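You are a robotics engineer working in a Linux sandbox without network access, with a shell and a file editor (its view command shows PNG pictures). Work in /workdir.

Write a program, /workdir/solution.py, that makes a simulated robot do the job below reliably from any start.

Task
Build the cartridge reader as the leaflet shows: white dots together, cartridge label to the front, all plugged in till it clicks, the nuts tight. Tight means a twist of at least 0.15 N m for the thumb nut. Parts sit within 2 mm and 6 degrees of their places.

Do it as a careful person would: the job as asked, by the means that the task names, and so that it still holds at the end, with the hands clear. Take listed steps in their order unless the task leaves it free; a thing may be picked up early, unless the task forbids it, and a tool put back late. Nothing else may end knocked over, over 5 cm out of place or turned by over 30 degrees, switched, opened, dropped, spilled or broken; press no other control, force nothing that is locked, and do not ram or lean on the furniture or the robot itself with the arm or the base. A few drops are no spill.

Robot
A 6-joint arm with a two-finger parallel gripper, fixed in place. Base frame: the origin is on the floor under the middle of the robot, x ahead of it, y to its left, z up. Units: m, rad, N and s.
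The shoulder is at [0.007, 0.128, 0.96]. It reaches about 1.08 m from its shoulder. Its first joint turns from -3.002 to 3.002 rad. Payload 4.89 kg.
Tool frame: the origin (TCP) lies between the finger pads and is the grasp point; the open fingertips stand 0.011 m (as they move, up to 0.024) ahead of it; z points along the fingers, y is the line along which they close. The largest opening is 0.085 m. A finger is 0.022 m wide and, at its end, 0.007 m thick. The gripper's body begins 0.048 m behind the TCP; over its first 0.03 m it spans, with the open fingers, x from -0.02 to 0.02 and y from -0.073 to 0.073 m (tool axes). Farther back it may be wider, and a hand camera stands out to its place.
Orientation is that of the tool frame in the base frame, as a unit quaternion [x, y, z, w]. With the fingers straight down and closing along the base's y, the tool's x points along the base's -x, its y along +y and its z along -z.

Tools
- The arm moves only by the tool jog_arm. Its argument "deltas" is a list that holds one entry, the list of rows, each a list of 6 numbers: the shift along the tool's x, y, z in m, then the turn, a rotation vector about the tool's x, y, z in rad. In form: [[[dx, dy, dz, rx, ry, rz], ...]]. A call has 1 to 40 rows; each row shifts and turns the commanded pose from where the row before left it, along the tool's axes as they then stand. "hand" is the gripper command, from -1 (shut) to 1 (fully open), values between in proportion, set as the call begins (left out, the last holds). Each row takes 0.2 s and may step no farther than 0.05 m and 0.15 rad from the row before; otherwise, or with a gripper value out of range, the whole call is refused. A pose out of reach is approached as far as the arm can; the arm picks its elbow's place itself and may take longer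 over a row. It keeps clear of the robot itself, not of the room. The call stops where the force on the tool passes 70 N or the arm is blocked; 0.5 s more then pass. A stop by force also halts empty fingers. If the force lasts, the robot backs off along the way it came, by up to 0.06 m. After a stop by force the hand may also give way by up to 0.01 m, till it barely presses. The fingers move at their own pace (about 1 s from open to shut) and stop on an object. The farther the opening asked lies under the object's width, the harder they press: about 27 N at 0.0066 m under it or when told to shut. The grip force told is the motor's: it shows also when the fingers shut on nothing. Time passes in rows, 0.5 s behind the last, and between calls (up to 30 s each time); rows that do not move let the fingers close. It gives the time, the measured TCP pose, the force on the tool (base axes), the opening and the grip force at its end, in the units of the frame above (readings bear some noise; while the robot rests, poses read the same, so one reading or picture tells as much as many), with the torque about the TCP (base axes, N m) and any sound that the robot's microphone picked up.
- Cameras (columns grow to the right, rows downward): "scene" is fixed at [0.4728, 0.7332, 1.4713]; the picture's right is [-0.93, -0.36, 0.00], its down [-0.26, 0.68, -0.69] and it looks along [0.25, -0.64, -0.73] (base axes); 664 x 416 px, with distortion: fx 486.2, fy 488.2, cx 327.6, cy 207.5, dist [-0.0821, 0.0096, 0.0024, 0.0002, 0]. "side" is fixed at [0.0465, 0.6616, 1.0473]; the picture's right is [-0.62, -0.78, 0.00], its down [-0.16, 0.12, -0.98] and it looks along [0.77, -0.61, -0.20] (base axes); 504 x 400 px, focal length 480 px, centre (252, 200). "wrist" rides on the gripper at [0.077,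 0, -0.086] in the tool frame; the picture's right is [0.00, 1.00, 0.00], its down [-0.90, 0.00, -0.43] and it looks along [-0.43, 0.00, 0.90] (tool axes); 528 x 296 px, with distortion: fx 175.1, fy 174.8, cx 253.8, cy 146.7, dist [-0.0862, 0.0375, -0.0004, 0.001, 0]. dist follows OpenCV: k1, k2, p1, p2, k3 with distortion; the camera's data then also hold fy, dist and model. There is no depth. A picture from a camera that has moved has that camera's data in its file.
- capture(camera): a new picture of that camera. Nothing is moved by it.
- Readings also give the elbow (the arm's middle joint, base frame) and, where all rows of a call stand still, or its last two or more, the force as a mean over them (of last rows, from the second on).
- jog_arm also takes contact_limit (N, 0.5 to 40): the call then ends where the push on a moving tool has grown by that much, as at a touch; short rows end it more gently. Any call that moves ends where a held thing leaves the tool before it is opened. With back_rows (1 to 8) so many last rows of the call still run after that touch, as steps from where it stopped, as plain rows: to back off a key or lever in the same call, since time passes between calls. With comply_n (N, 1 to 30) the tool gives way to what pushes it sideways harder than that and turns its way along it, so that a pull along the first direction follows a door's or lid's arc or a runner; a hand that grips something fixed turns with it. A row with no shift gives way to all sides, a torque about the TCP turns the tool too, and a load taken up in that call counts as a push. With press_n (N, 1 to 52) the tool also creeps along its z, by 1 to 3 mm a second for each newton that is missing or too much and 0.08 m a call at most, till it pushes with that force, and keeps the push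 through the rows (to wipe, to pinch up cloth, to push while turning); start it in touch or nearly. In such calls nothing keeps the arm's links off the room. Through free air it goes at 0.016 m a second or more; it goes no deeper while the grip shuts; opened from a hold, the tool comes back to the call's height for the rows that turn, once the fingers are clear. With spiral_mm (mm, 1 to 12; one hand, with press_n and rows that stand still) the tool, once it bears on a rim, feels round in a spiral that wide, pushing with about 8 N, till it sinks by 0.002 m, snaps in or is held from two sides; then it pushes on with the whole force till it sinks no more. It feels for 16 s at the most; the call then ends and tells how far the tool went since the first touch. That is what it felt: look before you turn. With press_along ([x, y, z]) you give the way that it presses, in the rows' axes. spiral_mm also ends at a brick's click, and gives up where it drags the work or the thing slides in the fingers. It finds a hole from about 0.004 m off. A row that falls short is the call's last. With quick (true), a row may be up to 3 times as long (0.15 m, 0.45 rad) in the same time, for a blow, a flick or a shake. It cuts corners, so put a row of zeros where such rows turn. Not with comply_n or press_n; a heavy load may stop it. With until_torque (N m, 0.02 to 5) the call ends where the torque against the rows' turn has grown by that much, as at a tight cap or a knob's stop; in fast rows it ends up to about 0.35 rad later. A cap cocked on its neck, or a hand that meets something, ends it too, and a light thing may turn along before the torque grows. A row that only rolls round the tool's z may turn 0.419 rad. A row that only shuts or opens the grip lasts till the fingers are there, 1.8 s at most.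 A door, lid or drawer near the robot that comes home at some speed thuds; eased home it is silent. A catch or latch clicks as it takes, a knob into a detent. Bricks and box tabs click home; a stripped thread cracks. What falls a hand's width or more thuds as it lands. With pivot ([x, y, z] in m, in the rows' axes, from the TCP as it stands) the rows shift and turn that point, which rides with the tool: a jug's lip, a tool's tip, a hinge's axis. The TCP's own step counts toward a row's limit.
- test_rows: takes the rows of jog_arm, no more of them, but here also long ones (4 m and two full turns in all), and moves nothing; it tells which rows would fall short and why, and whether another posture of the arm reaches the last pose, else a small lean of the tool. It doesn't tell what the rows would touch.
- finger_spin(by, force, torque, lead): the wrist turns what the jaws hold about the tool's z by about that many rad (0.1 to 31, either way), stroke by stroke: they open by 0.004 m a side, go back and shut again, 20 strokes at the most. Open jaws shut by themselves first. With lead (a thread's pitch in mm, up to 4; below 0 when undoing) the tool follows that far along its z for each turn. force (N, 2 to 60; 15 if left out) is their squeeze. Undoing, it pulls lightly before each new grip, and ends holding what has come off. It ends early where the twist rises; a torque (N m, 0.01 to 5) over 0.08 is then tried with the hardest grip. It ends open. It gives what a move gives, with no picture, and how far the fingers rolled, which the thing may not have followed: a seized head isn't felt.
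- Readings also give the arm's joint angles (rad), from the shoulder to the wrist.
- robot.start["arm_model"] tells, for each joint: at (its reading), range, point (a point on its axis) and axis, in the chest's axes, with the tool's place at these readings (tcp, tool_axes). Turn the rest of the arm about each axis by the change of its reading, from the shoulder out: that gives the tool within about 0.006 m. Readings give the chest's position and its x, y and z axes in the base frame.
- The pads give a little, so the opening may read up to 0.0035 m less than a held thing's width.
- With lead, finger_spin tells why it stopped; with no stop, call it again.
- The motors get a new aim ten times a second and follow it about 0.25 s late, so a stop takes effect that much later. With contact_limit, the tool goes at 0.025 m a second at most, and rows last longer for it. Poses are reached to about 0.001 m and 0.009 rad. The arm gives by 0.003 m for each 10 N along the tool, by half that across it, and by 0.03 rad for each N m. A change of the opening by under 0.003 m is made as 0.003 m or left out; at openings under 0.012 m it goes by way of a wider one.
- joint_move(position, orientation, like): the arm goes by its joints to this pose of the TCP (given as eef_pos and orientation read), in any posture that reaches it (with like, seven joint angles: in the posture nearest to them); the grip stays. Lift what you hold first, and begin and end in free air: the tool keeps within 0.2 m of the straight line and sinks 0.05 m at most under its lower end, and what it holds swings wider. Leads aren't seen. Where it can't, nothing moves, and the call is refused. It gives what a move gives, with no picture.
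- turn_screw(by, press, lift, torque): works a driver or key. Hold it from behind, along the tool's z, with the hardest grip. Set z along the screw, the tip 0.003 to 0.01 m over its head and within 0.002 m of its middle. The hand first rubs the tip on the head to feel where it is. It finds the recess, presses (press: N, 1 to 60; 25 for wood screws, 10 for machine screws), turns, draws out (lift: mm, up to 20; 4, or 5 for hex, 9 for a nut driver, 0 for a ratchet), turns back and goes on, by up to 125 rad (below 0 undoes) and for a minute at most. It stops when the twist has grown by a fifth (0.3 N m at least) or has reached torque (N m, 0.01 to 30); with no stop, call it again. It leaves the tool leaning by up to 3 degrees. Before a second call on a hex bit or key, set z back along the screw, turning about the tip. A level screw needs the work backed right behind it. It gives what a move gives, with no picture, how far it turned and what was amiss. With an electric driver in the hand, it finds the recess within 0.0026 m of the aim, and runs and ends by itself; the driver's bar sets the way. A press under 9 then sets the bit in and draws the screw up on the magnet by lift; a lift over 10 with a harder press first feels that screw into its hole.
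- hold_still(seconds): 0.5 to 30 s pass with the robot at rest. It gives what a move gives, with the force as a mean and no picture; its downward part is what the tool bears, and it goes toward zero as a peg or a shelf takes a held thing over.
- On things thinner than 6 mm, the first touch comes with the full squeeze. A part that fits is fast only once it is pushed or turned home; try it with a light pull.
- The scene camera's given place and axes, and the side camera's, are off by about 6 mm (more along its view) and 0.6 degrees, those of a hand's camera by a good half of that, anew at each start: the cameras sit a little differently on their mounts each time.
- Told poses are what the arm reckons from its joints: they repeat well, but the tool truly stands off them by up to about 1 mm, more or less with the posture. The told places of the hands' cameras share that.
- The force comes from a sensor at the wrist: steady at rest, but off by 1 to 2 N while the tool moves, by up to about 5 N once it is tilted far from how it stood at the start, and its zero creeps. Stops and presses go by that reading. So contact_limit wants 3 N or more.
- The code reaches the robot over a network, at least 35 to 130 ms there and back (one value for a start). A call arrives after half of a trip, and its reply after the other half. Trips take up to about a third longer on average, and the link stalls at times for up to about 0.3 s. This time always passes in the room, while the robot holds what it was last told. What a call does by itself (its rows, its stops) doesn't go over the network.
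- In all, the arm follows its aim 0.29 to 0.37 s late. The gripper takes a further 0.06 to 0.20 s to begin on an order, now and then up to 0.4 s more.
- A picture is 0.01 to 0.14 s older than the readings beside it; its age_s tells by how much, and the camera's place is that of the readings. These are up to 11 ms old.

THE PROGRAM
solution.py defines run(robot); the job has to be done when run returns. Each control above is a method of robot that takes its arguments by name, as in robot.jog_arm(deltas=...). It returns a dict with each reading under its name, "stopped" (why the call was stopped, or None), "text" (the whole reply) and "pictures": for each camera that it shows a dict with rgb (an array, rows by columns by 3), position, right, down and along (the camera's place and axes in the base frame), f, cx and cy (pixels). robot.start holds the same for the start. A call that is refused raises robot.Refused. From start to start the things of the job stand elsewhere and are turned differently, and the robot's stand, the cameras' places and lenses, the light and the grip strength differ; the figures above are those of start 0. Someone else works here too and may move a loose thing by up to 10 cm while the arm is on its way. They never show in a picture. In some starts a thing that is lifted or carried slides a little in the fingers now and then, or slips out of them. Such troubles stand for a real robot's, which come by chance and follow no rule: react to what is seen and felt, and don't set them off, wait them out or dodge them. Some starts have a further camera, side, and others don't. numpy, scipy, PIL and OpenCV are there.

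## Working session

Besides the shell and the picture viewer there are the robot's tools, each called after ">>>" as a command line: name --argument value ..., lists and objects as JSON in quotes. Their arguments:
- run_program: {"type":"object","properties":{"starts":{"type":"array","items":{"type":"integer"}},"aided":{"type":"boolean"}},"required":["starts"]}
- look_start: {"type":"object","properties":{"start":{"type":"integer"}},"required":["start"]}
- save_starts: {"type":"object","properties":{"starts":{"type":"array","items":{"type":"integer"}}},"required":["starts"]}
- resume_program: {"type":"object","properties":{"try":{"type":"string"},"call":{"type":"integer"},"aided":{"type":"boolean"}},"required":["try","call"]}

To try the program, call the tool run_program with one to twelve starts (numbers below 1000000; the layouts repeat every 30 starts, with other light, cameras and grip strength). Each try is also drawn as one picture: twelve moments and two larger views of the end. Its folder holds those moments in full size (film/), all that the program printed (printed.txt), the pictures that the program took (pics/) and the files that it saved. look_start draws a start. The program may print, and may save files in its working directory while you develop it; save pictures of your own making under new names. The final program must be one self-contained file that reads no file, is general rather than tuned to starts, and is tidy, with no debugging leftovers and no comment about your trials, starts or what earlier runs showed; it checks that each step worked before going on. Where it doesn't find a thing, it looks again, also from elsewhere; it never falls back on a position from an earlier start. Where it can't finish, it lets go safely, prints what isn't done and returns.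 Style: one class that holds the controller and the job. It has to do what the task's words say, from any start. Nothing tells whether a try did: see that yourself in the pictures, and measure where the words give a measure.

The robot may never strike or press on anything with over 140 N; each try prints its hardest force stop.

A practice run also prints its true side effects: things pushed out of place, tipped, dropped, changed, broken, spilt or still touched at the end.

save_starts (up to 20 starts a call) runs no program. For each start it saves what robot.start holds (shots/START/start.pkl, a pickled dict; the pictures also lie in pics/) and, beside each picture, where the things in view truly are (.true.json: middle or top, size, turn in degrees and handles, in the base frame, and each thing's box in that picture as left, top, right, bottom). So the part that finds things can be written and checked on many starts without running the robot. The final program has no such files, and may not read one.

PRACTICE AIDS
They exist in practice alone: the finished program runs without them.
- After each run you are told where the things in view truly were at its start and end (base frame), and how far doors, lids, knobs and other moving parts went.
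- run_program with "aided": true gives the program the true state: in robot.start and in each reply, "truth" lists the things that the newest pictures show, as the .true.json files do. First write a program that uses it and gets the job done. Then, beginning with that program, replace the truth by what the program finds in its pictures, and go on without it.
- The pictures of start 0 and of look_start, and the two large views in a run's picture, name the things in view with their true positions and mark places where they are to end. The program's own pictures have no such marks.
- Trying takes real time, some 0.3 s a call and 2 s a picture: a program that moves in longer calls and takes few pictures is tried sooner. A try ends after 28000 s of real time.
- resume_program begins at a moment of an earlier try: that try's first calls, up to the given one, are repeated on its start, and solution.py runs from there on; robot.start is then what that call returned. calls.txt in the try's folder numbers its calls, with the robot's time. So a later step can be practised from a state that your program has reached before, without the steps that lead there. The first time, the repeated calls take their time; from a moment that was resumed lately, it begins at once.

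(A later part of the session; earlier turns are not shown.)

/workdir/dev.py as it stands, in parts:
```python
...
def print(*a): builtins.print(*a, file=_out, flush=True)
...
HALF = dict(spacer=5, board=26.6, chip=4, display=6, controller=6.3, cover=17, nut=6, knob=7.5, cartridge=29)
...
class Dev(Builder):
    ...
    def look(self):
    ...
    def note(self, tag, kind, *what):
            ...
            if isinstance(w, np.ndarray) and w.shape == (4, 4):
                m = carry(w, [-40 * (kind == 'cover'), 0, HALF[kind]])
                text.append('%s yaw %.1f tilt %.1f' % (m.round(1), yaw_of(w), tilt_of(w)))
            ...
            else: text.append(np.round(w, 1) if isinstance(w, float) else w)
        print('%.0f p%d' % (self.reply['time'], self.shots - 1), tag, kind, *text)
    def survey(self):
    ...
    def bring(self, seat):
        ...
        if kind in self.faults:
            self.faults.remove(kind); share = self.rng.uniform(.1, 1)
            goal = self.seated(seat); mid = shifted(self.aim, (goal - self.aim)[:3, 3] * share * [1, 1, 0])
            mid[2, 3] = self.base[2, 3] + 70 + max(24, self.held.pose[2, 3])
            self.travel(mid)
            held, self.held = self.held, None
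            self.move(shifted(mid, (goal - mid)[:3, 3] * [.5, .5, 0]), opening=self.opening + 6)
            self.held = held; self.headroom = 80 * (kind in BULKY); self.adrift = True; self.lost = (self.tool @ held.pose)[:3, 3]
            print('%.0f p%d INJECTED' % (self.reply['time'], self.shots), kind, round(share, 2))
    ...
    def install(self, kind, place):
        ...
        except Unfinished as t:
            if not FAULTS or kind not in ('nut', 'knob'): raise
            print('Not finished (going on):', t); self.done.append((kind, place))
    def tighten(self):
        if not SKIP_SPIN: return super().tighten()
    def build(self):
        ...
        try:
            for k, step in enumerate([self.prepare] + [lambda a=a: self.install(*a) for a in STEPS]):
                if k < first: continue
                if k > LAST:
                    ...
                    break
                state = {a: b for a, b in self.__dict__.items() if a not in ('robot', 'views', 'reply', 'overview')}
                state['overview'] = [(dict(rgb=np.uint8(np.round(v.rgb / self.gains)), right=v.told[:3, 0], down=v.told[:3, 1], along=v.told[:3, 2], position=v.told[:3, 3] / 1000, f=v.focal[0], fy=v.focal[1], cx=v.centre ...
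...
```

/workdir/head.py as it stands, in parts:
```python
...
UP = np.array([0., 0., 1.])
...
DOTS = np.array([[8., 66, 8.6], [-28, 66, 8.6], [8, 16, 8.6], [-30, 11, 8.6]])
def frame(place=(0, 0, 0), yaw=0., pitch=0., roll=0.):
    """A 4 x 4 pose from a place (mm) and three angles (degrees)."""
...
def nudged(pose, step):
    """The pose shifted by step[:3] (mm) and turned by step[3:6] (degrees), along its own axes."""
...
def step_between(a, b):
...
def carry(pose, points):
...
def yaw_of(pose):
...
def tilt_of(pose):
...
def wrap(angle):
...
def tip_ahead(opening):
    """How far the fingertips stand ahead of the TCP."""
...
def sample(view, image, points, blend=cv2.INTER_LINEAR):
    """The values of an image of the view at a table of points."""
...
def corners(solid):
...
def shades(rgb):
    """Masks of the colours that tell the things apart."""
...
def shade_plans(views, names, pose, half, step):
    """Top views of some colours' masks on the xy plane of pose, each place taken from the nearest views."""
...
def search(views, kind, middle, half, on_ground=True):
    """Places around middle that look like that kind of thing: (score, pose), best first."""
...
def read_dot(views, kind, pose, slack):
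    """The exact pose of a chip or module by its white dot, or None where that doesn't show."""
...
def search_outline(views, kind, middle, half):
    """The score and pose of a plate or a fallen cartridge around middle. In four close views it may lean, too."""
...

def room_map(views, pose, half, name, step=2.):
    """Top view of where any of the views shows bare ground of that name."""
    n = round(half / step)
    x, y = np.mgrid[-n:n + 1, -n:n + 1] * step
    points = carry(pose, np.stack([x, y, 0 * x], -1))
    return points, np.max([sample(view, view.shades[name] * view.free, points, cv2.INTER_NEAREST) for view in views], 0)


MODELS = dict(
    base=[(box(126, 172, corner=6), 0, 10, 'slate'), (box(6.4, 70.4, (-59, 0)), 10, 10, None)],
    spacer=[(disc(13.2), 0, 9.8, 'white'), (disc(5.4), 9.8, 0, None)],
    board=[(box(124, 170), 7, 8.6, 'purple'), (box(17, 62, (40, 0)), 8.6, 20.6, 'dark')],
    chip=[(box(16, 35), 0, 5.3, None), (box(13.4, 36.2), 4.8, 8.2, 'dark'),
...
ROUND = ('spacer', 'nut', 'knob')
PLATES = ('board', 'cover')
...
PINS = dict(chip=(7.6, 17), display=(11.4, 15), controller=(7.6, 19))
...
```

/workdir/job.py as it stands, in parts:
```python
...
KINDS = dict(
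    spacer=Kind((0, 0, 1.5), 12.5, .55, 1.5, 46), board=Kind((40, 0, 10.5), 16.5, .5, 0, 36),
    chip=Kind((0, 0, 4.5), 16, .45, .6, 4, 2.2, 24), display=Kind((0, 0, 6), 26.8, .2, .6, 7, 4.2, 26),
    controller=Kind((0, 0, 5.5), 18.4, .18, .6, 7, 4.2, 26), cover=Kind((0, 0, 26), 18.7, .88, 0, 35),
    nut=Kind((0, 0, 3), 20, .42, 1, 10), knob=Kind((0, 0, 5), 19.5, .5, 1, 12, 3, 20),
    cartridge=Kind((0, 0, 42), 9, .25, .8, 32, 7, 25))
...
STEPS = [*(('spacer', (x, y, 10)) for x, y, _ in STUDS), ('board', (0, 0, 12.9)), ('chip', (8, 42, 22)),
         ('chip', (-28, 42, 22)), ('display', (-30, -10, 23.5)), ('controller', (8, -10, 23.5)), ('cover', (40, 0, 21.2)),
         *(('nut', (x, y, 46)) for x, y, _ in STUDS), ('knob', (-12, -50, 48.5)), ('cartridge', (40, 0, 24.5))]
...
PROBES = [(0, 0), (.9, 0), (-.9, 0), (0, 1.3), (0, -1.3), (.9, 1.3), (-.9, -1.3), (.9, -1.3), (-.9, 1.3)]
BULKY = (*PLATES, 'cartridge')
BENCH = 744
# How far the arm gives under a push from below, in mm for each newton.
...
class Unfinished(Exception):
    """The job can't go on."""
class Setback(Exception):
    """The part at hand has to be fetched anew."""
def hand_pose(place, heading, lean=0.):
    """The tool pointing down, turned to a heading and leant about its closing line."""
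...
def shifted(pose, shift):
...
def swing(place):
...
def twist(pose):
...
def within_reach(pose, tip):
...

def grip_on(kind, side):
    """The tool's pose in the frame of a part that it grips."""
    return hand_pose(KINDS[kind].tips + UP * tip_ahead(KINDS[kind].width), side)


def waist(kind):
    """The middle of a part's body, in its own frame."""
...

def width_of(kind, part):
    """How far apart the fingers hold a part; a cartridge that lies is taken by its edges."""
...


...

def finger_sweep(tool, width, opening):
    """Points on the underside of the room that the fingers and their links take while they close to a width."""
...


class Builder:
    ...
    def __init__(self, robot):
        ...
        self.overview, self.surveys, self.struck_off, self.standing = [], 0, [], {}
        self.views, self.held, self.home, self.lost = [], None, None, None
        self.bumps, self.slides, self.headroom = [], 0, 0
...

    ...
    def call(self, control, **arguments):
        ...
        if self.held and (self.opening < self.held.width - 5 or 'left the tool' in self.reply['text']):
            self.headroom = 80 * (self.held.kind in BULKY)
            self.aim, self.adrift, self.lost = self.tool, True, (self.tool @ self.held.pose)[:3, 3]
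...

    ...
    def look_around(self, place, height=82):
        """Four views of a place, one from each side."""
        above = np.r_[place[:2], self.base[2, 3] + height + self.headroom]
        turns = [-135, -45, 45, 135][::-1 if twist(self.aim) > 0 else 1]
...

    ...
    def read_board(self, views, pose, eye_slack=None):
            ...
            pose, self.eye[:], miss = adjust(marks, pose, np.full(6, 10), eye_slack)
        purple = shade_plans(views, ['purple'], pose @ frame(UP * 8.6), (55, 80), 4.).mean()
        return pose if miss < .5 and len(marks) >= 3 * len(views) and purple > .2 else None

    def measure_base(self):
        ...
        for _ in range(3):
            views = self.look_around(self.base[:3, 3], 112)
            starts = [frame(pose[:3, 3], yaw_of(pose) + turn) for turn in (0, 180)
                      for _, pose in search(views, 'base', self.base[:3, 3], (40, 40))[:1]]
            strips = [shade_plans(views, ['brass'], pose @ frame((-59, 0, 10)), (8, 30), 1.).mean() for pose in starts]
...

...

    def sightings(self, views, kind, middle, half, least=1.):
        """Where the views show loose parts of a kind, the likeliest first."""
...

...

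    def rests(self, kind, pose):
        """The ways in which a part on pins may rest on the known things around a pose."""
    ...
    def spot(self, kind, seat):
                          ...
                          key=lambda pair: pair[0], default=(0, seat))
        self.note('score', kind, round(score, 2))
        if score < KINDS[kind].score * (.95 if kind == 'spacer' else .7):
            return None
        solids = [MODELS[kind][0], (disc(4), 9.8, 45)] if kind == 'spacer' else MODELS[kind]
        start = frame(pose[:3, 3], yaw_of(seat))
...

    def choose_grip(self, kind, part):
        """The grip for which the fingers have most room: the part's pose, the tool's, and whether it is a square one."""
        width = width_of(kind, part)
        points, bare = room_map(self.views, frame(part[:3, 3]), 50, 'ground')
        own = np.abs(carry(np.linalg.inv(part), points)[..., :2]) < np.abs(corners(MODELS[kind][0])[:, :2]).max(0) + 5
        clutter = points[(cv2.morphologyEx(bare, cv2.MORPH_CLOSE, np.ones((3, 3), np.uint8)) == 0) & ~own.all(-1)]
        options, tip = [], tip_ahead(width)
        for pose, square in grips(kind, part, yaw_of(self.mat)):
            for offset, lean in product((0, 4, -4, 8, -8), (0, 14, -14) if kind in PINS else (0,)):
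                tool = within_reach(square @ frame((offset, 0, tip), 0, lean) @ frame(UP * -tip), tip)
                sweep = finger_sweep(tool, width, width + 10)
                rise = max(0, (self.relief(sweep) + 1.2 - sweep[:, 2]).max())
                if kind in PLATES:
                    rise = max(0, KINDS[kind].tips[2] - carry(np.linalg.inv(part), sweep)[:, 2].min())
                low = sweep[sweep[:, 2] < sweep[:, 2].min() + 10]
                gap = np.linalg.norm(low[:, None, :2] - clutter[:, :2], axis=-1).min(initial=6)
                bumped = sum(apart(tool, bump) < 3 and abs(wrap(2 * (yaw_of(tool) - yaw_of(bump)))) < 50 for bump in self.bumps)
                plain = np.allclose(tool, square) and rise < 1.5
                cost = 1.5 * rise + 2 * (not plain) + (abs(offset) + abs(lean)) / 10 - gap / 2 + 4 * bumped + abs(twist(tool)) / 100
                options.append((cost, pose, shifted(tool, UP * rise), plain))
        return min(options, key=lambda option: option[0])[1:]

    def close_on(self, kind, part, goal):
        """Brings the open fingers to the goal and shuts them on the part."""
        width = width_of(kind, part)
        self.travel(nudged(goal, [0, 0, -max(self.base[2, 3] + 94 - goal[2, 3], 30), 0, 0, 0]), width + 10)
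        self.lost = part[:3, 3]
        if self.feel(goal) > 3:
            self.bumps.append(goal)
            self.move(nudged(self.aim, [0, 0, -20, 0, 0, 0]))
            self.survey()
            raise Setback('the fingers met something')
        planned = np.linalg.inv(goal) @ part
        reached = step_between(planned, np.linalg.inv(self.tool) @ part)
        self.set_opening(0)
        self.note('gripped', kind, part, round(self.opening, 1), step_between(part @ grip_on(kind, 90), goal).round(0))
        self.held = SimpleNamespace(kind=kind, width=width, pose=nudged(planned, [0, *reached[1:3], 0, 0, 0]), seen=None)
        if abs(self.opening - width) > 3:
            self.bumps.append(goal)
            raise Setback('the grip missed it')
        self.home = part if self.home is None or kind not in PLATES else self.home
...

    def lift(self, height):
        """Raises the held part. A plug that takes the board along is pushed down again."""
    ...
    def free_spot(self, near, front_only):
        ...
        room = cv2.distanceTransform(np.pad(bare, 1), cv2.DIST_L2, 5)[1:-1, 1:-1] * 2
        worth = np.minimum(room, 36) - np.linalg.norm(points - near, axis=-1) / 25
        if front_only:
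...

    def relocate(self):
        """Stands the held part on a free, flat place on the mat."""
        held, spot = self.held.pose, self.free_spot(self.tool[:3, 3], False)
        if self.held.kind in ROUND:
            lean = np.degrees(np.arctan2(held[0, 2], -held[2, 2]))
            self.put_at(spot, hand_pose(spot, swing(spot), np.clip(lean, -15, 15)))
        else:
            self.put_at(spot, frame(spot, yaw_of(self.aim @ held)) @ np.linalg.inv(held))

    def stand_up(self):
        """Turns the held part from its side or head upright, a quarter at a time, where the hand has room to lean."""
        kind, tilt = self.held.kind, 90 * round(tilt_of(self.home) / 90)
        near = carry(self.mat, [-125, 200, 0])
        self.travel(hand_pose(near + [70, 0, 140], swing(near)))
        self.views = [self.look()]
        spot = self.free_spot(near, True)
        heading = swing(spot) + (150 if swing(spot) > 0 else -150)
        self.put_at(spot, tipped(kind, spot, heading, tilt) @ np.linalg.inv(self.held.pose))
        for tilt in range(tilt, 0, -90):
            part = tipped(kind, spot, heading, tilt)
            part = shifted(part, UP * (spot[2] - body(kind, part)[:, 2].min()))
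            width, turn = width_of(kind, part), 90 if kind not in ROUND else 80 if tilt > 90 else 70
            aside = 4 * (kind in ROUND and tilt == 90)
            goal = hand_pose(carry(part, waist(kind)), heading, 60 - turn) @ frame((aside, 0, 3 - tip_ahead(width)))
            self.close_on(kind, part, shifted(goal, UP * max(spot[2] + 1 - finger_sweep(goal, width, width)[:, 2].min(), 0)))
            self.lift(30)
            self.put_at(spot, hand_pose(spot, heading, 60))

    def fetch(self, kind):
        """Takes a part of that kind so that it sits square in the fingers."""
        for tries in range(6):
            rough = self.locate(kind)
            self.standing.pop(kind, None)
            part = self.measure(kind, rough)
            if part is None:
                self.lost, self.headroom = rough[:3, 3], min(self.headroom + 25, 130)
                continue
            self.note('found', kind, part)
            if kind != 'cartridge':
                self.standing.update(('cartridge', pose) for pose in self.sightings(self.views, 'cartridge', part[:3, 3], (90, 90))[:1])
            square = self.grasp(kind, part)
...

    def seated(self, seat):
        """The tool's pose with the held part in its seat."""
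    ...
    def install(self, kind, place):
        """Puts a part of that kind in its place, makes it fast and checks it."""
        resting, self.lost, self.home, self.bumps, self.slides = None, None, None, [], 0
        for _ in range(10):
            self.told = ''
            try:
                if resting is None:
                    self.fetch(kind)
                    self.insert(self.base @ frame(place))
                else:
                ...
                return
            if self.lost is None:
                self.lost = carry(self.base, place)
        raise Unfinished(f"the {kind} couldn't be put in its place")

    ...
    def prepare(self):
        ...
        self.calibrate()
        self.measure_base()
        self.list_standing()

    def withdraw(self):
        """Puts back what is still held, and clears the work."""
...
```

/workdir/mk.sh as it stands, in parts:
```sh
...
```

```bash
cd /workdir && python - <<'E'
import re
h=open('head.py').read(); j=open('job.py').read()
def rep(s,a,b):
    assert s.count(a)==1,(s.count(a),a)
    return s.replace(a,b)
h=rep(h,'''

MODELS = dict(
''','''

def unchanged(view, earlier):
    """Where a view shows the same as the earlier one that was taken from its place."""
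    old = min(earlier, key=lambda other: np.abs(other.told - view.told).sum())
    now, then = (cv2.GaussianBlur(image, (0, 0), .7) for image in (view.rgb, old.rgb))
    then *= np.median(now / (then + 1), (0, 1))
    around = np.ones((3, 3), np.uint8)
    same = np.maximum(now - cv2.dilate(then, around), cv2.erode(then, around) - now).max(2) < 18
    return cv2.morphologyEx(np.uint8(same), cv2.MORPH_OPEN, np.ones((5, 5), np.uint8))


def share(views, name, points):
    """For each point, the share of the views with a free sight of it that show that shade there."""
    free = [sample(view, view.free, points[None], cv2.INTER_NEAREST)[0] for view in views]
    shown = [sample(view, view.shades[name] * view.free, points[None], cv2.INTER_NEAREST)[0] for view in views]
    return np.sum(shown, 0) / np.maximum(np.sum(free, 0), 1)


def lumps(points, filled):
    """The patches of a top view: their points, and the sides and pose of the rectangle around each, longest in y."""
    count, labels = cv2.connectedComponents(cv2.morphologyEx(np.uint8(filled), cv2.MORPH_OPEN, np.ones((3, 3), np.uint8)))
    for patch in (points[labels == k] for k in range(1, count)):
        centre, sides, angle = cv2.minAreaRect(np.float32(patch[:, :2]))
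        pose = frame((*centre, patch[0, 2]), angle + 90 * (sides[0] > sides[1]))
        yield SimpleNamespace(points=patch, width=min(sides) + 2, length=max(sides) + 2, pose=pose)


MODELS = dict(
''')
h=rep(h,'''def room_map(views, pose, half, name, step=2.):
    """Top view of where any of the views shows bare ground of that name."""
    n = round(half / step)
    x, y = np.mgrid[-n:n + 1, -n:n + 1] * step
''','''def room_map(views, pose, half, name):
    """Top view, in steps of 2 mm, of where any of the views shows that shade."""
    x, y = np.mgrid[-half:half + 1:2, -half:half + 1:2]
''')
j=rep(j,'''BULKY = (*PLATES, 'cartridge')
''','''# How much higher the hand has to stay while such a part lies wherever it fell.
HEADROOM = dict(board=80, cover=80, cartridge=30)
''')
j=rep(j,'''def grip_on(kind, side):
    """The tool's pose in the frame of a part that it grips."""
    return hand_pose(KINDS[kind].tips + UP * tip_ahead(KINDS[kind].width), side)


''','')
a=j.index('def width_of'); b=j.index('def finger_sweep')
j=j[:a]+'''def laid(kind, spot, heading, tilt):
    """The pose of a tipped part that lies on a spot."""
    pose = tipped(kind, spot, heading, tilt)
    return shifted(pose, UP * (spot[2] - body(kind, pose)[:, 2].min()))


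def size_of(kind):
    """How far apart the fingers hold a part along each of its axes."""
    size = np.ptp(body(kind, np.eye(4)), axis=0)
    size[:2 if kind in ROUND else 1] = KINDS[kind].width
    return size


def width_of(kind, part, tool):
    return size_of(kind)[np.abs(tool[:3, 1] @ part[:3, :3]).argmax()]


def grips(kind, part, yaw):
    """The ways to grip a part: its pose, turned from yaw in steps if it is round, and that of the fingertips."""
    tilt, turns, tips = tilt_of(part), yaw + np.arange(0, 360, 15), KINDS[kind].tips
    if kind not in ROUND and (kind in PLATES or tilt < 45):
        return [(part, part @ hand_pose(tips, side)) for side in (90, -90, 0, 180)[:4 if kind in PINS else 2]]
    if tilt < 1:
        options = [(frame(part[:3, 3], turn), frame(part[:3, 3], turn) @ hand_pose(tips, 90)) for turn in turns]
        return [option for option in options if abs(twist(option[1])) < 98]
    middle, toward = carry(part, waist(kind)), np.degrees(np.arctan2(-part[1, 2], -part[0, 2]))
    depth, sides = (7, (0, 180, 90, -90)) if tilt > 45 else (4, (0, 180))
    return [(tipped(kind, middle, heading, tilt), hand_pose(middle - UP * depth, heading + side))
            for heading in ([yaw_of(part)] if kind in PINS else turns if tilt > 179 else [toward]) for side in sides]


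'''+j[b:]
j=rep(j,"self.views, self.held, self.home, self.lost = [], None, None, None","self.views, self.record, self.held, self.home, self.lost = [], [], None, None, None")
j=rep(j,"self.headroom = 80 * (self.held.kind in BULKY)","self.headroom = HEADROOM.get(self.held.kind, 0)")
j=rep(j,"self.base[2, 3] + height + self.headroom]","self.base[2, 3] + max(height, 82 + self.headroom)]")
j=rep(j,'''        purple = shade_plans(views, ['purple'], pose @ frame(UP * 8.6), (55, 80), 4.).mean()
        return pose if miss < .5 and len(marks) >= 3 * len(views) and purple > .2 else None
''','''        dots = sum(point[0] in DOTS[:, 0] for _, point, _ in marks)
        purple = shade_plans(views, ['purple'], pose @ frame(UP * 8.6), (55, 80), 4.).mean()
        return pose if miss < .5 and len(marks) >= 3 * len(views) and dots >= 4 and purple > .2 else None
''')
a=j.index('    def sightings'); b=j.index('    def rests')
j=j[:a]+'''    def off_work(self, pose):
        """How far beside the base a pose is."""
        return (np.abs(step_between(self.base, pose)[:2]) - [63, 86]).max()

    def sightings(self, views, kind, middle, half, least=1.):
        """Where the views show loose parts of a kind, the likeliest first."""
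        middle = np.r_[middle[:2], self.base[2, 3]]
        if kind in PLATES or kind == 'cartridge' and (self.headroom or least < 1):
            score, pose = search_outline(views, kind, middle, half)
            if score > (KINDS[kind].score if kind in PLATES else .8):
                return [pose]
        found = [pose for score, pose in ([] if kind in PLATES else search(views, kind, middle, half))
                 if score > KINDS[kind].score * least and self.off_work(pose) > 0]
        if kind in PINS and not found:
            return [self.lying(views, kind, lump) for lump in self.footprints(views, kind, middle, max(half))]
        return found

    def footprints(self, views, kind, middle, half):
        """The patches of ground that something of a kind's length and colour covers, whichever way up it lies."""
        points, bare = room_map(views, frame([*middle[:2], self.mat[2, 3] + 3]), half, 'ground')
        colour, size = next(solid[3] for solid in MODELS[kind] if solid[3]), size_of(kind)
        found = list(lumps(points, (bare == 0) & (self.relief(points) < self.mat[2, 3] + 8)))
        for lump in found:
            lump.colour = share(views, colour, lump.points)
        return [lump for lump in sorted(found, key=lambda lump: -lump.colour.mean())
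                if -9 < lump.length - size[1] < 8 and lump.width < size[0] + 8 + 40 * (kind not in PINS) and lump.colour.mean() > .15]

    def lying(self, views, kind, lump):
        """The pose of a chip or module by its footprint: upright if its dot shows, else on its back or its side."""
        spot, heading = lump.pose[:3, 3] - UP * 3, yaw_of(lump.pose)
        for turn in (0, 180):
            pose = read_dot(views, kind, frame(spot, heading + turn), (3, 3, 1, 0, 0, 6))
            if pose is not None:
                return pose
        coloured = 4 * lump.colour.sum() / np.prod(size_of(kind)[:2])
        top = np.average(carry(np.linalg.inv(lump.pose), lump.points)[:, 0], weights=lump.colour)
        self.note('lump', kind, lump.pose, round(lump.width), round(lump.length), str(round(coloured, 2)), top)
        return laid(kind, spot, heading + 180 * (top > 0), 180 if coloured > .62 else 90)

    def stray(self, kind):
        """The rough pose of a part that the latest inspection shows fallen on or against the work, or None."""
        if kind in PLATES:
            return None
        top, size, found = self.relief(self.base[:3, 3], 100), size_of(kind), []
        for height in top + np.arange(6, 27, 2):
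            points, same = room_map(self.views, frame([*self.base[:2, 3], height]), 130, 'same')
            found += [lump for lump in lumps(points, same == 0) if self.off_work(lump.pose) < 0
                      and -.3 * size.max() < lump.length - size.max() < 14 and 12 * len(lump.points) > np.prod(np.sort(size)[::2])]
        if not found and kind not in ROUND:
            found = [lump for lump in self.footprints(self.views, kind, self.base[:3, 3], 140) if self.off_work(lump.pose) < 22]
            top = self.mat[2, 3]
        if not found:
            return None
        pose = max(found, key=lambda lump: len(lump.points)).pose
        spot = np.r_[pose[:2, 3], max(top, pose[2, 3] - 10)]
        return laid(kind, spot, yaw_of(pose) + 90, 90) if kind == 'cartridge' else frame(spot, yaw_of(pose))

    def locate(self, kind):
        """Hovers above a loose part of that kind, with four views of it at hand, and tells its rough pose."""
        last_seen, self.lost = [] if self.lost is None else [self.lost], None
        for surveys, least in enumerate((1, 1, .7, .5)):
            if surveys:
                self.survey()
            places = [pose[:3, 3] for pose in self.sightings(self.overview, kind, carry(self.base, [-10, 0, 0]), (220, 460), least)]
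            places = [place for place in places if all(name != kind or apart(frame(place), other) > 8 for name, other in self.struck_off)]
            for place in ([self.base[:3, 3]] * len(last_seen) if surveys else last_seen) + places:
                self.struck_off += [(kind, frame(place))] * (kind not in PLATES)
                for _ in range(3):
                    found = self.sightings(self.look_around(place), kind, place, (120, 120), least)
                    if not found:
                        break
                    pose = min(found, key=lambda pose: apart(pose, frame(place)))
                    if apart(pose, frame(place)) < 20:
                        self.struck_off += [(kind, pose)] * (kind not in PLATES)
                        return pose
                    place = pose[:3, 3]
        raise Unfinished(f"the {kind} wasn't found")

'''+j[b:]
j=rep(j,'''        self.note('score', kind, round(score, 2))
        if score < KINDS[kind].score * (.95 if kind == 'spacer' else .7):
            return None
''','''        outline, _, high, _ = MODELS[kind][0]
        same = share(self.views, 'same', carry(seat, np.c_[.7 * outline, np.full(len(outline), high)])).mean()
        self.note('score', kind, str(round(score, 2)), str(round(same, 2)))
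        if score < KINDS[kind].score * .6 or same > .55:
            return None
''')
j=rep(j,'''        self.look_around(self.base[:3, 3], 112)
        self.track_base(self.done)
''','''        for view in self.look_around(self.base[:3, 3], 112):
            view.shades['same'] = unchanged(view, self.record)
        self.track_base(self.done)
''')
a=j.index('    def choose_grip'); b=j.index('    def lift')
j=j[:a]+'''    def choose_grip(self, kind, part):
        """The grip for which the fingers have most room: the part's pose, the tool's, and whether it is a square one."""
        points, bare = room_map(self.views, frame(part[:3, 3]), 50, 'ground')
        own = np.abs(carry(np.linalg.inv(part), points)[..., :2]) < np.abs(corners(MODELS[kind][0])[:, :2]).max(0) + 5
        clutter = points[(cv2.morphologyEx(bare, cv2.MORPH_CLOSE, np.ones((3, 3), np.uint8)) == 0) & ~own.all(-1)]
        if tilt_of(part) > 45:
            clutter = clutter[np.linalg.norm(clutter - carry(part, waist(kind)), axis=1) > size_of(kind).max() * .7 + 3]
        options = []
        for pose, tips in grips(kind, part, yaw_of(self.mat)):
            width = width_of(kind, pose, tips)
            tip, odd = tip_ahead(width), width != size_of(kind)[int(tilt_of(part) > 45)]
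            for offset, lean in product(np.array([0, 4, -4, 8, -8]) * (1 + (width > 50)), (0, 14, -14) if kind in PINS else (0,)):
                tool = within_reach(tips @ frame((offset, 0, 0), 0, lean) @ frame(UP * -tip), tip)
                sweep = finger_sweep(tool, width, width + 10)
                rise = max(0, (self.relief(sweep) + 1.2 - sweep[:, 2]).max())
                if kind in PLATES:
                    rise = max(0, KINDS[kind].tips[2] - carry(np.linalg.inv(part), sweep)[:, 2].min())
                low = sweep[sweep[:, 2] < sweep[:, 2].min() + 10]
                gap = np.linalg.norm(low[:, None, :2] - clutter[:, :2], axis=-1).min(initial=6)
                bumped = sum(apart(tool, bump) < 3 and abs(wrap(2 * (yaw_of(tool) - yaw_of(bump)))) < 50 for bump in self.bumps)
                plain = np.allclose(tool @ frame(UP * tip), tips) and rise < 1.5 and not odd
                cost = 1.5 * rise + 2 * (not plain) + 2 * odd + (abs(offset) + abs(lean)) / 10 - gap / 2 + 4 * bumped
                options.append((cost + abs(twist(tool)) / 100, pose, shifted(tool, UP * rise), plain))
        return min(options, key=lambda option: option[0])[1:]

    def close_on(self, kind, part, goal):
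        """Brings the open fingers to the goal and shuts them on the part. Tells whether it is as wide as expected."""
        width = width_of(kind, part, goal)
        self.travel(nudged(goal, [0, 0, -max(self.base[2, 3] + 94 - goal[2, 3], 30), 0, 0, 0]), width + 10)
        self.lost = part[:3, 3]
        if self.feel(goal) > 3:
            self.bumps.append(goal)
            self.move(nudged(self.aim, [0, 0, -20, 0, 0, 0]))
            self.survey()
            raise Setback('the fingers met something')
        planned = np.linalg.inv(goal) @ part
        reached = step_between(planned, np.linalg.inv(self.tool) @ part)
        self.set_opening(0)
        self.note('gripped', kind, part, round(self.opening, 1), round(width, 1), step_between(part @ hand_pose(KINDS[kind].tips + UP * tip_ahead(width), 90), goal).round(0))
        expected = abs(self.opening - width) < 3
        self.held = SimpleNamespace(kind=kind, width=width if expected else self.opening, seen=None,
                                    pose=nudged(planned, [0, *reached[1:3], 0, 0, 0]))
        if self.opening < 6 or np.abs(self.opening - size_of(kind)).min() > 3.5:
            self.bumps.append(goal)
            self.held.width = width
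            self.let_go()
            raise Setback('the grip missed it')
        self.home = part if self.home is None or kind not in PLATES else self.home
        self.lost, self.headroom = None, 0
        return expected

    def grasp(self, kind, part):
        """Takes hold of a part that has just been measured. Tells whether the grip is fit for the next move."""
        part, goal, square = self.choose_grip(kind, part)
        expected = self.close_on(kind, part, goal)
        if kind in PLATES or tilt_of(part) > 45 or not expected:
            return expected
        self.held.seen = self.see_hold()
        off = np.full(6, np.inf) if self.held.seen is None else step_between(self.held.pose, self.held.seen)
        self.note('first', kind, off[:2].round(1), square)
        return square and abs(off[0]) < .9 and abs(off[1]) < 2 and abs(self.opening - self.held.width) < 1.5

'''+j[b:]
j=rep(j,"worth = np.minimum(room, 36) -","worth = np.minimum(room, 36 + HEADROOM.get(self.held.kind, 0)) -")
a=j.index('    def relocate'); b=j.index('    def seated')
j=j[:a]+'''    def relocate(self):
        """Puts the held part on a free, flat place on the mat."""
        kind, held, spot = self.held.kind, self.held.pose, self.free_spot(self.tool[:3, 3], False)
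        if tilt_of(self.home) > 45:
            self.put_at(spot, hand_pose(spot, swing(spot)))
        elif kind in ROUND:
            self.put_at(spot, hand_pose(spot, swing(spot), np.clip(np.degrees(np.arctan2(held[0, 2], -held[2, 2])), -15, 15)))
        else:
            self.put_at(spot, frame(spot, yaw_of(self.aim @ held)) @ np.linalg.inv(held))
        self.headroom = HEADROOM.get(kind, 0)

    def stand_up(self):
        """Turns the held part from its side or head upright, a quarter at a time, where the hand has room to lean."""
        kind, tilt = self.held.kind, 90 * round(tilt_of(self.home) / 90)
        near = carry(self.mat, [-125, 200, 0])
        self.travel(hand_pose(near + [70, 0, 140], swing(near)))
        self.views = [self.look()]
        spot = self.free_spot(near, True)
        heading = swing(spot) + (150 if swing(spot) > 0 else -150)
        self.put_at(spot, tipped(kind, spot, heading, tilt) @ np.linalg.inv(self.held.pose))
        for tilt in range(tilt, 0, -90):
            part, width = laid(kind, spot, heading, tilt), size_of(kind)[1]
            turn = 90 if kind == 'cartridge' else 70 if tilt == 90 else 80 if kind in ROUND else 93
            aside = 4 * (kind in ROUND and tilt == 90) + 2 * (kind in PINS)
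            goal = hand_pose(carry(part, waist(kind)), heading, 60 - turn) @ frame((aside, 0, 3 - tip_ahead(width)))
            self.close_on(kind, part, shifted(goal, UP * max(spot[2] + 1 - finger_sweep(goal, width, width)[:, 2].min(), 0)))
            self.lift(30)
            self.put_at(spot, hand_pose(spot, heading, 60))

    def pluck(self, kind, rough):
        """Moves a part that has fallen on or against the work to the open mat."""
        self.look_around(rough[:3, 3])
        self.note('stray', kind, rough)
        self.grasp(kind, self.measure(kind, rough) if kind in ROUND else rough)
        self.lift(15)
        self.relocate()

    def fetch(self, kind):
        """Takes a part of that kind so that it sits square in the fingers."""
        for tries in range(8):
            rough = self.locate(kind)
            self.standing.pop(kind, None)
            part = self.measure(kind, rough)
            if part is None:
                self.lost, self.headroom = rough[:3, 3], min(self.headroom + 25, 130)
                continue
            self.note('found', kind, part)
            if kind != 'cartridge':
                self.standing.update(('cartridge', pose) for pose in self.sightings(self.views, 'cartridge', part[:3, 3], (90, 90))[:1])
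            fit_grip = self.grasp(kind, part)
            self.lift(15)
            flat = all(tilt_of(pose) < 1 for pose in [part] + (self.rests(kind, part) if kind in PINS else []))
            if kind not in PLATES and tilt_of(part) > 45:
                (self.stand_up if fit_grip else self.relocate)()
            elif kind in HEADROOM or flat and part[2, 3] < self.mat[2, 3] + 3 and (
                    fit_grip or tries > 2 and self.held.width == KINDS[kind].width and self.held.seen is not None):
                return
            else:
                self.relocate()
        raise Setback("it couldn't be taken squarely")

'''+j[b:]
j=rep(j,'''        resting, self.lost, self.home, self.bumps, self.slides = None, None, None, [], 0
''','''        self.lost, self.home, self.bumps, self.slides = None, None, [], 0
        resting = stray = None
''')
j=rep(j,'''                if resting is None:
                    self.fetch(kind)
''','''                if stray is not None:
                    self.pluck(kind, stray)
                if resting is None:
                    self.fetch(kind)
''')
j=rep(j,'''                self.done.append((kind, place))
''','''                self.done.append((kind, place))
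                self.record = self.views
''')
j=rep(j,'''            if self.lost is None:
                self.lost = carry(self.base, place)
''','''            stray = self.stray(kind) if resting is None else None
            if self.lost is None:
                self.lost = carry(self.base, place)
''')
j=rep(j,'''        self.measure_base()
        self.list_standing()
''','''        self.measure_base()
        self.record = self.look_around(self.base[:3, 3], 112)
        self.list_standing()
''')
open('head.py','w').write(h); open('job.py','w').write(j)
E
grep -n "BULKY\|grip_on\|strays" job.py dev.py
```

```text
dev.py:57:            self.held = held; self.headroom = 80 * (kind in BULKY); self.adrift = True; self.lost = (self.tool @ held.pose)[:3, 3]
```

```bash
cd /workdir && python - <<'E'
h=open('head.py').read(); j=open('job.py').read()
def rep(s,a,b):
    assert s.count(a)==1,(s.count(a),a)
    return s.replace(a,b)
j=rep(j,'''            self.held.width = width
            self.let_go()
''','')
j=rep(j,'''            elif kind in HEADROOM or flat and part[2, 3] < self.mat[2, 3] + 3 and (
                    fit_grip or tries > 2 and self.held.width == KINDS[kind].width and self.held.seen is not None):
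''','''            elif kind in HEADROOM or flat and (fit_grip or tries > 2 and self.held.width == KINDS[kind].width):
''')
j=rep(j,'''            flat = all(tilt_of(pose) < 1 for pose in [part] + (self.rests(kind, part) if kind in PINS else []))
''','''            rests = [part, *(self.rests(kind, part) if kind in PINS else [])]
            flat = max(map(tilt_of, rests)) < 1 and part[2, 3] < self.mat[2, 3] + 3
''')
j=rep(j,'''        self.headroom = HEADROOM.get(kind, 0)

    def stand_up''','''
    def stand_up''')
a=j.index('    def sightings'); b=j.index('    def footprints')
j=j[:a]+'''    def upright(self, views, kind, middle, half, least=1.):
        """Where the views show small parts of a kind standing on the bench, the likeliest first."""
        return [pose for score, pose in search(views, kind, np.r_[middle[:2], self.base[2, 3]], half)
                if score > KINDS[kind].score * least and self.off_work(pose) > 0]

    def sightings(self, views, kind, middle, half, least=1.):
        """Where the views show loose parts of a kind, whichever way up."""
        if kind in PLATES or kind == 'cartridge' and not self.upright(views, kind, middle, half, 1.8):
            score, pose = search_outline(views, kind, np.r_[middle[:2], self.base[2, 3]], half)
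            if score > (KINDS[kind].score if kind in PLATES else .8):
                return [pose]
        found = [] if kind in PLATES else self.upright(views, kind, middle, half, least)
        if kind in PINS and not found:
            return [self.lying(views, kind, lump) for lump in self.footprints(views, kind, middle, max(half))]
        return found

'''+j[b:]
j=rep(j,"for pose in self.sightings(self.views, 'cartridge', part[:3, 3], (90, 90))[:1])","for pose in self.upright(self.views, 'cartridge', part[:3, 3], (90, 90))[:1])")
open('head.py','w').write(h); open('job.py','w').write(j)
d=open('dev.py').read()
d=rep(d,"self.headroom = 80 * (kind in BULKY)","self.headroom = HEADROOM.get(kind, 0)")
d=rep(d,"('robot', 'views', 'reply', 'overview')}","('robot', 'views', 'reply', 'overview', 'record')}")
d=rep(d,"        try:\n            for k, step","            self.record = self.look_around(self.base[:3, 3], 112) if first else []\n        try:\n            for k, step")
open('dev.py','w').write(d)
E
./mk.sh "SKIP_SPIN=1"; cat > t48.py <<'E'
from t40 import *
Builder.note=lambda self,*a: print('     note',[x.round(1) if hasattr(x,'round') and np.size(x)==1 else x for x in a if np.size(x)==1])
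def err(kind,pose,L,idx):
    m=carry(pose,UP*size_of(kind)[2]/2)
    T=[t for i in idx for t in L[i]['truth'] if kind in t['name'] and 'reader' not in t['name']]
    t=min(T,key=lambda t:np.linalg.norm(np.array(t['centre'])*1000-m))
    return (m-np.array(t['centre'])*1000).round(1), round(wrap(2*(yaw_of(pose)-t['yaw']-90))/2), round(tilt_of(pose)), t['tilt']
def show_grip(b,kind,p):
    pose,tool,plain=b.choose_grip(kind,p); w=width_of(kind,pose,tool)
    print('      grip w',round(w,1),'tips rel',(carry(tool,UP*tip_ahead(w))-carry(pose,waist(kind))).round(1),'lean',round(180-tilt_of(tool)),plain)
if __name__=='__main__':
  for s,i0,kind in CASES+[(45,107,'display'),(47,99,'chip'),(42,54,'spacer'),(46,26,'spacer')]:
    L=load('033',s)[:i0+30]; I=inspects(L); i=[k for k in I if k>=i0-1][0]; j=[k for k in I if k<i][-1]
    b=builder(L,i+3); olds=[view(p) for p in L[j:j+4]]
    for v in b.views: v.shades['same']=unchanged(v,olds)
    p=b.stray(kind); print(s,kind,'stray',None if p is None else err(kind,p,L,range(i,i+4)))
    if p is not None: show_grip(b,kind,p)
    b=builder(L,i+7)
    for p in b.sightings(b.views,kind,L[i+7]['tool'][:3,3],(120,120))[:2]:
        print('   sight',err(kind,p,L,range(i+4,i+8))); show_grip(b,kind,b.measure(kind,p))
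  for s,i in ((38,332),(42,336)):
    L=load('033',s); b=builder(L,i)
    for v in b.views: v.shades['same']=1-cv2.morphologyEx(np.uint8(v.shades['orange']),cv2.MORPH_CLOSE,np.ones((31,31),np.uint8))
    p=b.stray('cartridge'); print(s,'stray',None if p is None else err('cartridge',p,L,range(i-3,i+1)))
    if p is not None: show_grip(b,'cartridge',p)
E
export OPENBLAS_NUM_THREADS=1; time python t48.py
```

```text
57 chip stray (array([ 1.7, -1. , -3.8]), -2, 0, 9)
      grip w 16.0 tips rel [0.  0.  2.6] lean 0 True
   sight (array([-1.2, -0.1, -0.3]), -3, 0, 0)
      grip w 16.0 tips rel [-3.8  1.2  1.9] lean 14 False
58 controller stray (array([-1.1, -1.4, -3.3]), 3, 0, 83)
      grip w 45.0 tips rel [-1.   7.9  0.9] lean 0 False
55 display stray (array([-0.8, -1.2, -2.5]), 5, 0, 10)
      grip w 26.8 tips rel [-2.2  7.7  1.6] lean 14 False
59 chip stray (array([ 0.8, -0.8, -0.2]), 4, 0, 180)
      grip w 16.0 tips rel [-4.6  6.5 18.1] lean 14 False
   sight (array([ 0.1,  0.5, -0.2]), 0, 0, 0)
      grip w 16.0 tips rel [0.  0.  1.9] lean 0 True
56 controller stray (array([-1.1,  2.8, -3.1]), -1, 0, 83)
      grip w 45.0 tips rel [-1.4  7.9  0.9] lean 0 False
45 display stray None
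     note ['lump', 'display', 31, 47, '0.83', np.float64(-0.6)]
   sight (array([1. , 1. , 0.2]), 0, 180, 180)
      grip w 42.0 tips rel [-3.1 -2.6 -4.7] lean 0 False
47 chip stray None
     note ['lump', 'chip', 15, 38, '0.77', np.float64(0.1)]
   sight (array([ 0.4,  0.4, -0.5]), -1, 180, 180)
      grip w 36.2 tips rel [ 0.   0.  -4.4] lean 0 False
42 spacer stray None
   sight (array([ 1.1,  0.8, -0.8]), -61, 0, 90)
     note ['free', 'spacer']
      grip w 12.5 tips rel [-4.1 -6.9 -4.9] lean 0 False
   sight (array([ 66.1, -65.4,  -0.8]), -61, 0, 90)
     note ['free', 'spacer']
      grip w 12.5 tips rel [ 0.  0. -7.] lean 0 True
46 spacer stray (array([ 32. , -22.7,   8.2]), -56, 0, 90)
      grip w 12.5 tips rel [ 0.   0.  -3.4] lean 0 True
   sight (array([ 0.6,  1.1, -1.8]), -56, 0, 90)
     note ['free', 'spacer']
      grip w 9.8 tips rel [ 0.   0.  -5.2] lean 0 False
38 stray (array([ -4.4,  -5.3, -22.7]), -88, 90, 148)
      grip w 58.0 tips rel [ 8.   0.  -3.1] lean 0 False
42 stray (array([-3.3, -1.2, -8.2]), -2, 90, 87)
      grip w 51.5 tips rel [-15.6  -3.6  -3.1] lean 0 False
real	0m8.843s
user	0m8.078s
sys	0m0.668s
```

```bash
cd /workdir && python - <<'E'
j=open('job.py').read()
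def rep(s,a,b):
    assert s.count(a)==1,(s.count(a),a)
    return s.replace(a,b)
j=rep(j,'''            for offset, lean in product(np.array([0, 4, -4, 8, -8]) * (1 + (width > 50)), (0, 14, -14) if kind in PINS else (0,)):
''','''            farthest = 8 if kind in (*ROUND, *PLATES) else width_of(kind, pose, tips @ frame(yaw=90)) / 2 + 2
            offsets = [offset for offset in (0, 4, -4, 8, -8, 13, -13, 18, -18) if abs(offset) <= farthest]
            for offset, lean in product(offsets, (0, 14, -14) if kind in PINS else (0,)):
''')
j=rep(j,'''            found += [lump for lump in lumps(points, same == 0) if self.off_work(lump.pose) < 0
                      and -.3 * size.max() < lump.length - size.max() < 14 and 12 * len(lump.points) > np.prod(np.sort(size)[::2])]
''','''            found += [lump for lump in lumps(points, same == 0) if self.off_work(lump.pose) < 0
                      and .7 * size[2] < lump.length < size[2] + 14 and 12 * len(lump.points) > size[0] * size[2]
                      and all(apart(lump.pose, seat) > 7 for seat in seats)]
''')
j=rep(j,'''        top, size, found = self.relief(self.base[:3, 3], 100), size_of(kind), []
''','''        top, size, found = self.relief(self.base[:3, 3], 100), np.sort(size_of(kind)), []
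        seats = [self.base @ frame(place) for name, place in STEPS if name == kind and kind in ROUND]
''')
open('job.py','w').write(j)
d=open('dev.py').read()
d=rep(d,"share = self.rng.uniform(.1, 1)","share = self.rng.uniform(.2, 1)")
d=rep(d,"            self.travel(mid)\n","            self.travel(mid)\n            if kind in PINS and self.rng.random() < .4:\n                mid = mid @ frame(UP * 24, 0, 0, self.rng.uniform(20, 40) * self.rng.choice([-1, 1])) @ frame(UP * -24); mid[2, 3] += 10; self.move(mid)\n")
d=rep(d,"""        print('%.0f p%d' % (self.reply['time'], self.shots - 1), tag""","""        print('%.0f p%d' % (self.reply['time'], self.shots - 1), tag""")
d=rep(d,"m = carry(w, [-40 * (kind == 'cover'), 0, HALF[kind]])","m = carry(w, [-40 * (kind == 'cover'), 0, HALF[kind] * (tag != 'lump')])")
d=rep(d,"for _ in range(0)" ,"") if False else d
d=rep(d,"            if not FAULTS or kind not in ('nut', 'knob'): raise","            if not FAULTS or kind not in ('nut', 'knob', 'chip', 'display'): raise")
open('dev.py','w').write(d)
E
./mk.sh "SKIP_SPIN=1;LAST=9;FAULTS=lambda r:['chip','display','controller','controller' if r.random()<.5 else 'display']"; export OPENBLAS_NUM_THREADS=1; python t48.py 2>&1 | head -22
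```

```text
57 chip stray (array([ 1.7, -1. , -3.8]), -2, 0, 9)
      grip w 16.0 tips rel [0.  0.  2.6] lean 0 True
   sight (array([-1.2, -0.1, -0.3]), -3, 0, 0)
      grip w 16.0 tips rel [-12.4   3.8   1.9] lean 0 False
58 controller stray (array([-1.1, -1.4, -3.3]), 3, 0, 83)
      grip w 45.0 tips rel [-1.   7.9  0.9] lean 0 False
55 display stray (array([-0.8, -1.2, -2.5]), 5, 0, 10)
      grip w 26.8 tips rel [-4.9 17.3 -0.4] lean 0 False
59 chip stray (array([ 0.8, -0.8, -0.2]), 4, 0, 180)
      grip w 16.0 tips rel [-10.5  14.6   2.1] lean 0 False
   sight (array([ 0.1,  0.5, -0.2]), 0, 0, 0)
      grip w 16.0 tips rel [0.  0.  1.9] lean 0 True
56 controller stray (array([-1.1,  2.8, -3.1]), -1, 0, 83)
      grip w 45.0 tips rel [-1.4  7.9  0.9] lean 0 False
45 display stray None
     note ['lump', 'display', 31, 47, '0.83', np.float64(-0.6)]
   sight (array([1. , 1. , 0.2]), 0, 180, 180)
      grip w 42.0 tips rel [-3.1 -2.6 -4.7] lean 0 False
47 chip stray None
     note ['lump', 'chip', 15, 38, '0.77', np.float64(0.1)]
   sight (array([ 0.4,  0.4, -0.5]), -1, 180, 180)
      grip w 36.2 tips rel [ 0.   0.  -4.4] lean 0 False
```

```bash
cd /workdir && python - <<'E'
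j=open('job.py').read()
a="farthest = 8 if kind in (*ROUND, *PLATES) else width_of(kind, pose, tips @ frame(yaw=90)) / 2 + 2"
assert a in j
j=j.replace(a,"farthest = width_of(kind, pose, tips @ frame(yaw=90)) / 2 + 2 if kind in PINS or width > 50 else 8")
open('job.py','w').write(j)
E
./mk.sh "SKIP_SPIN=1;LAST=9;FAULTS=lambda r:['chip','display','controller','controller' if r.random()<.5 else 'display']"
```

```text
(no output)
```

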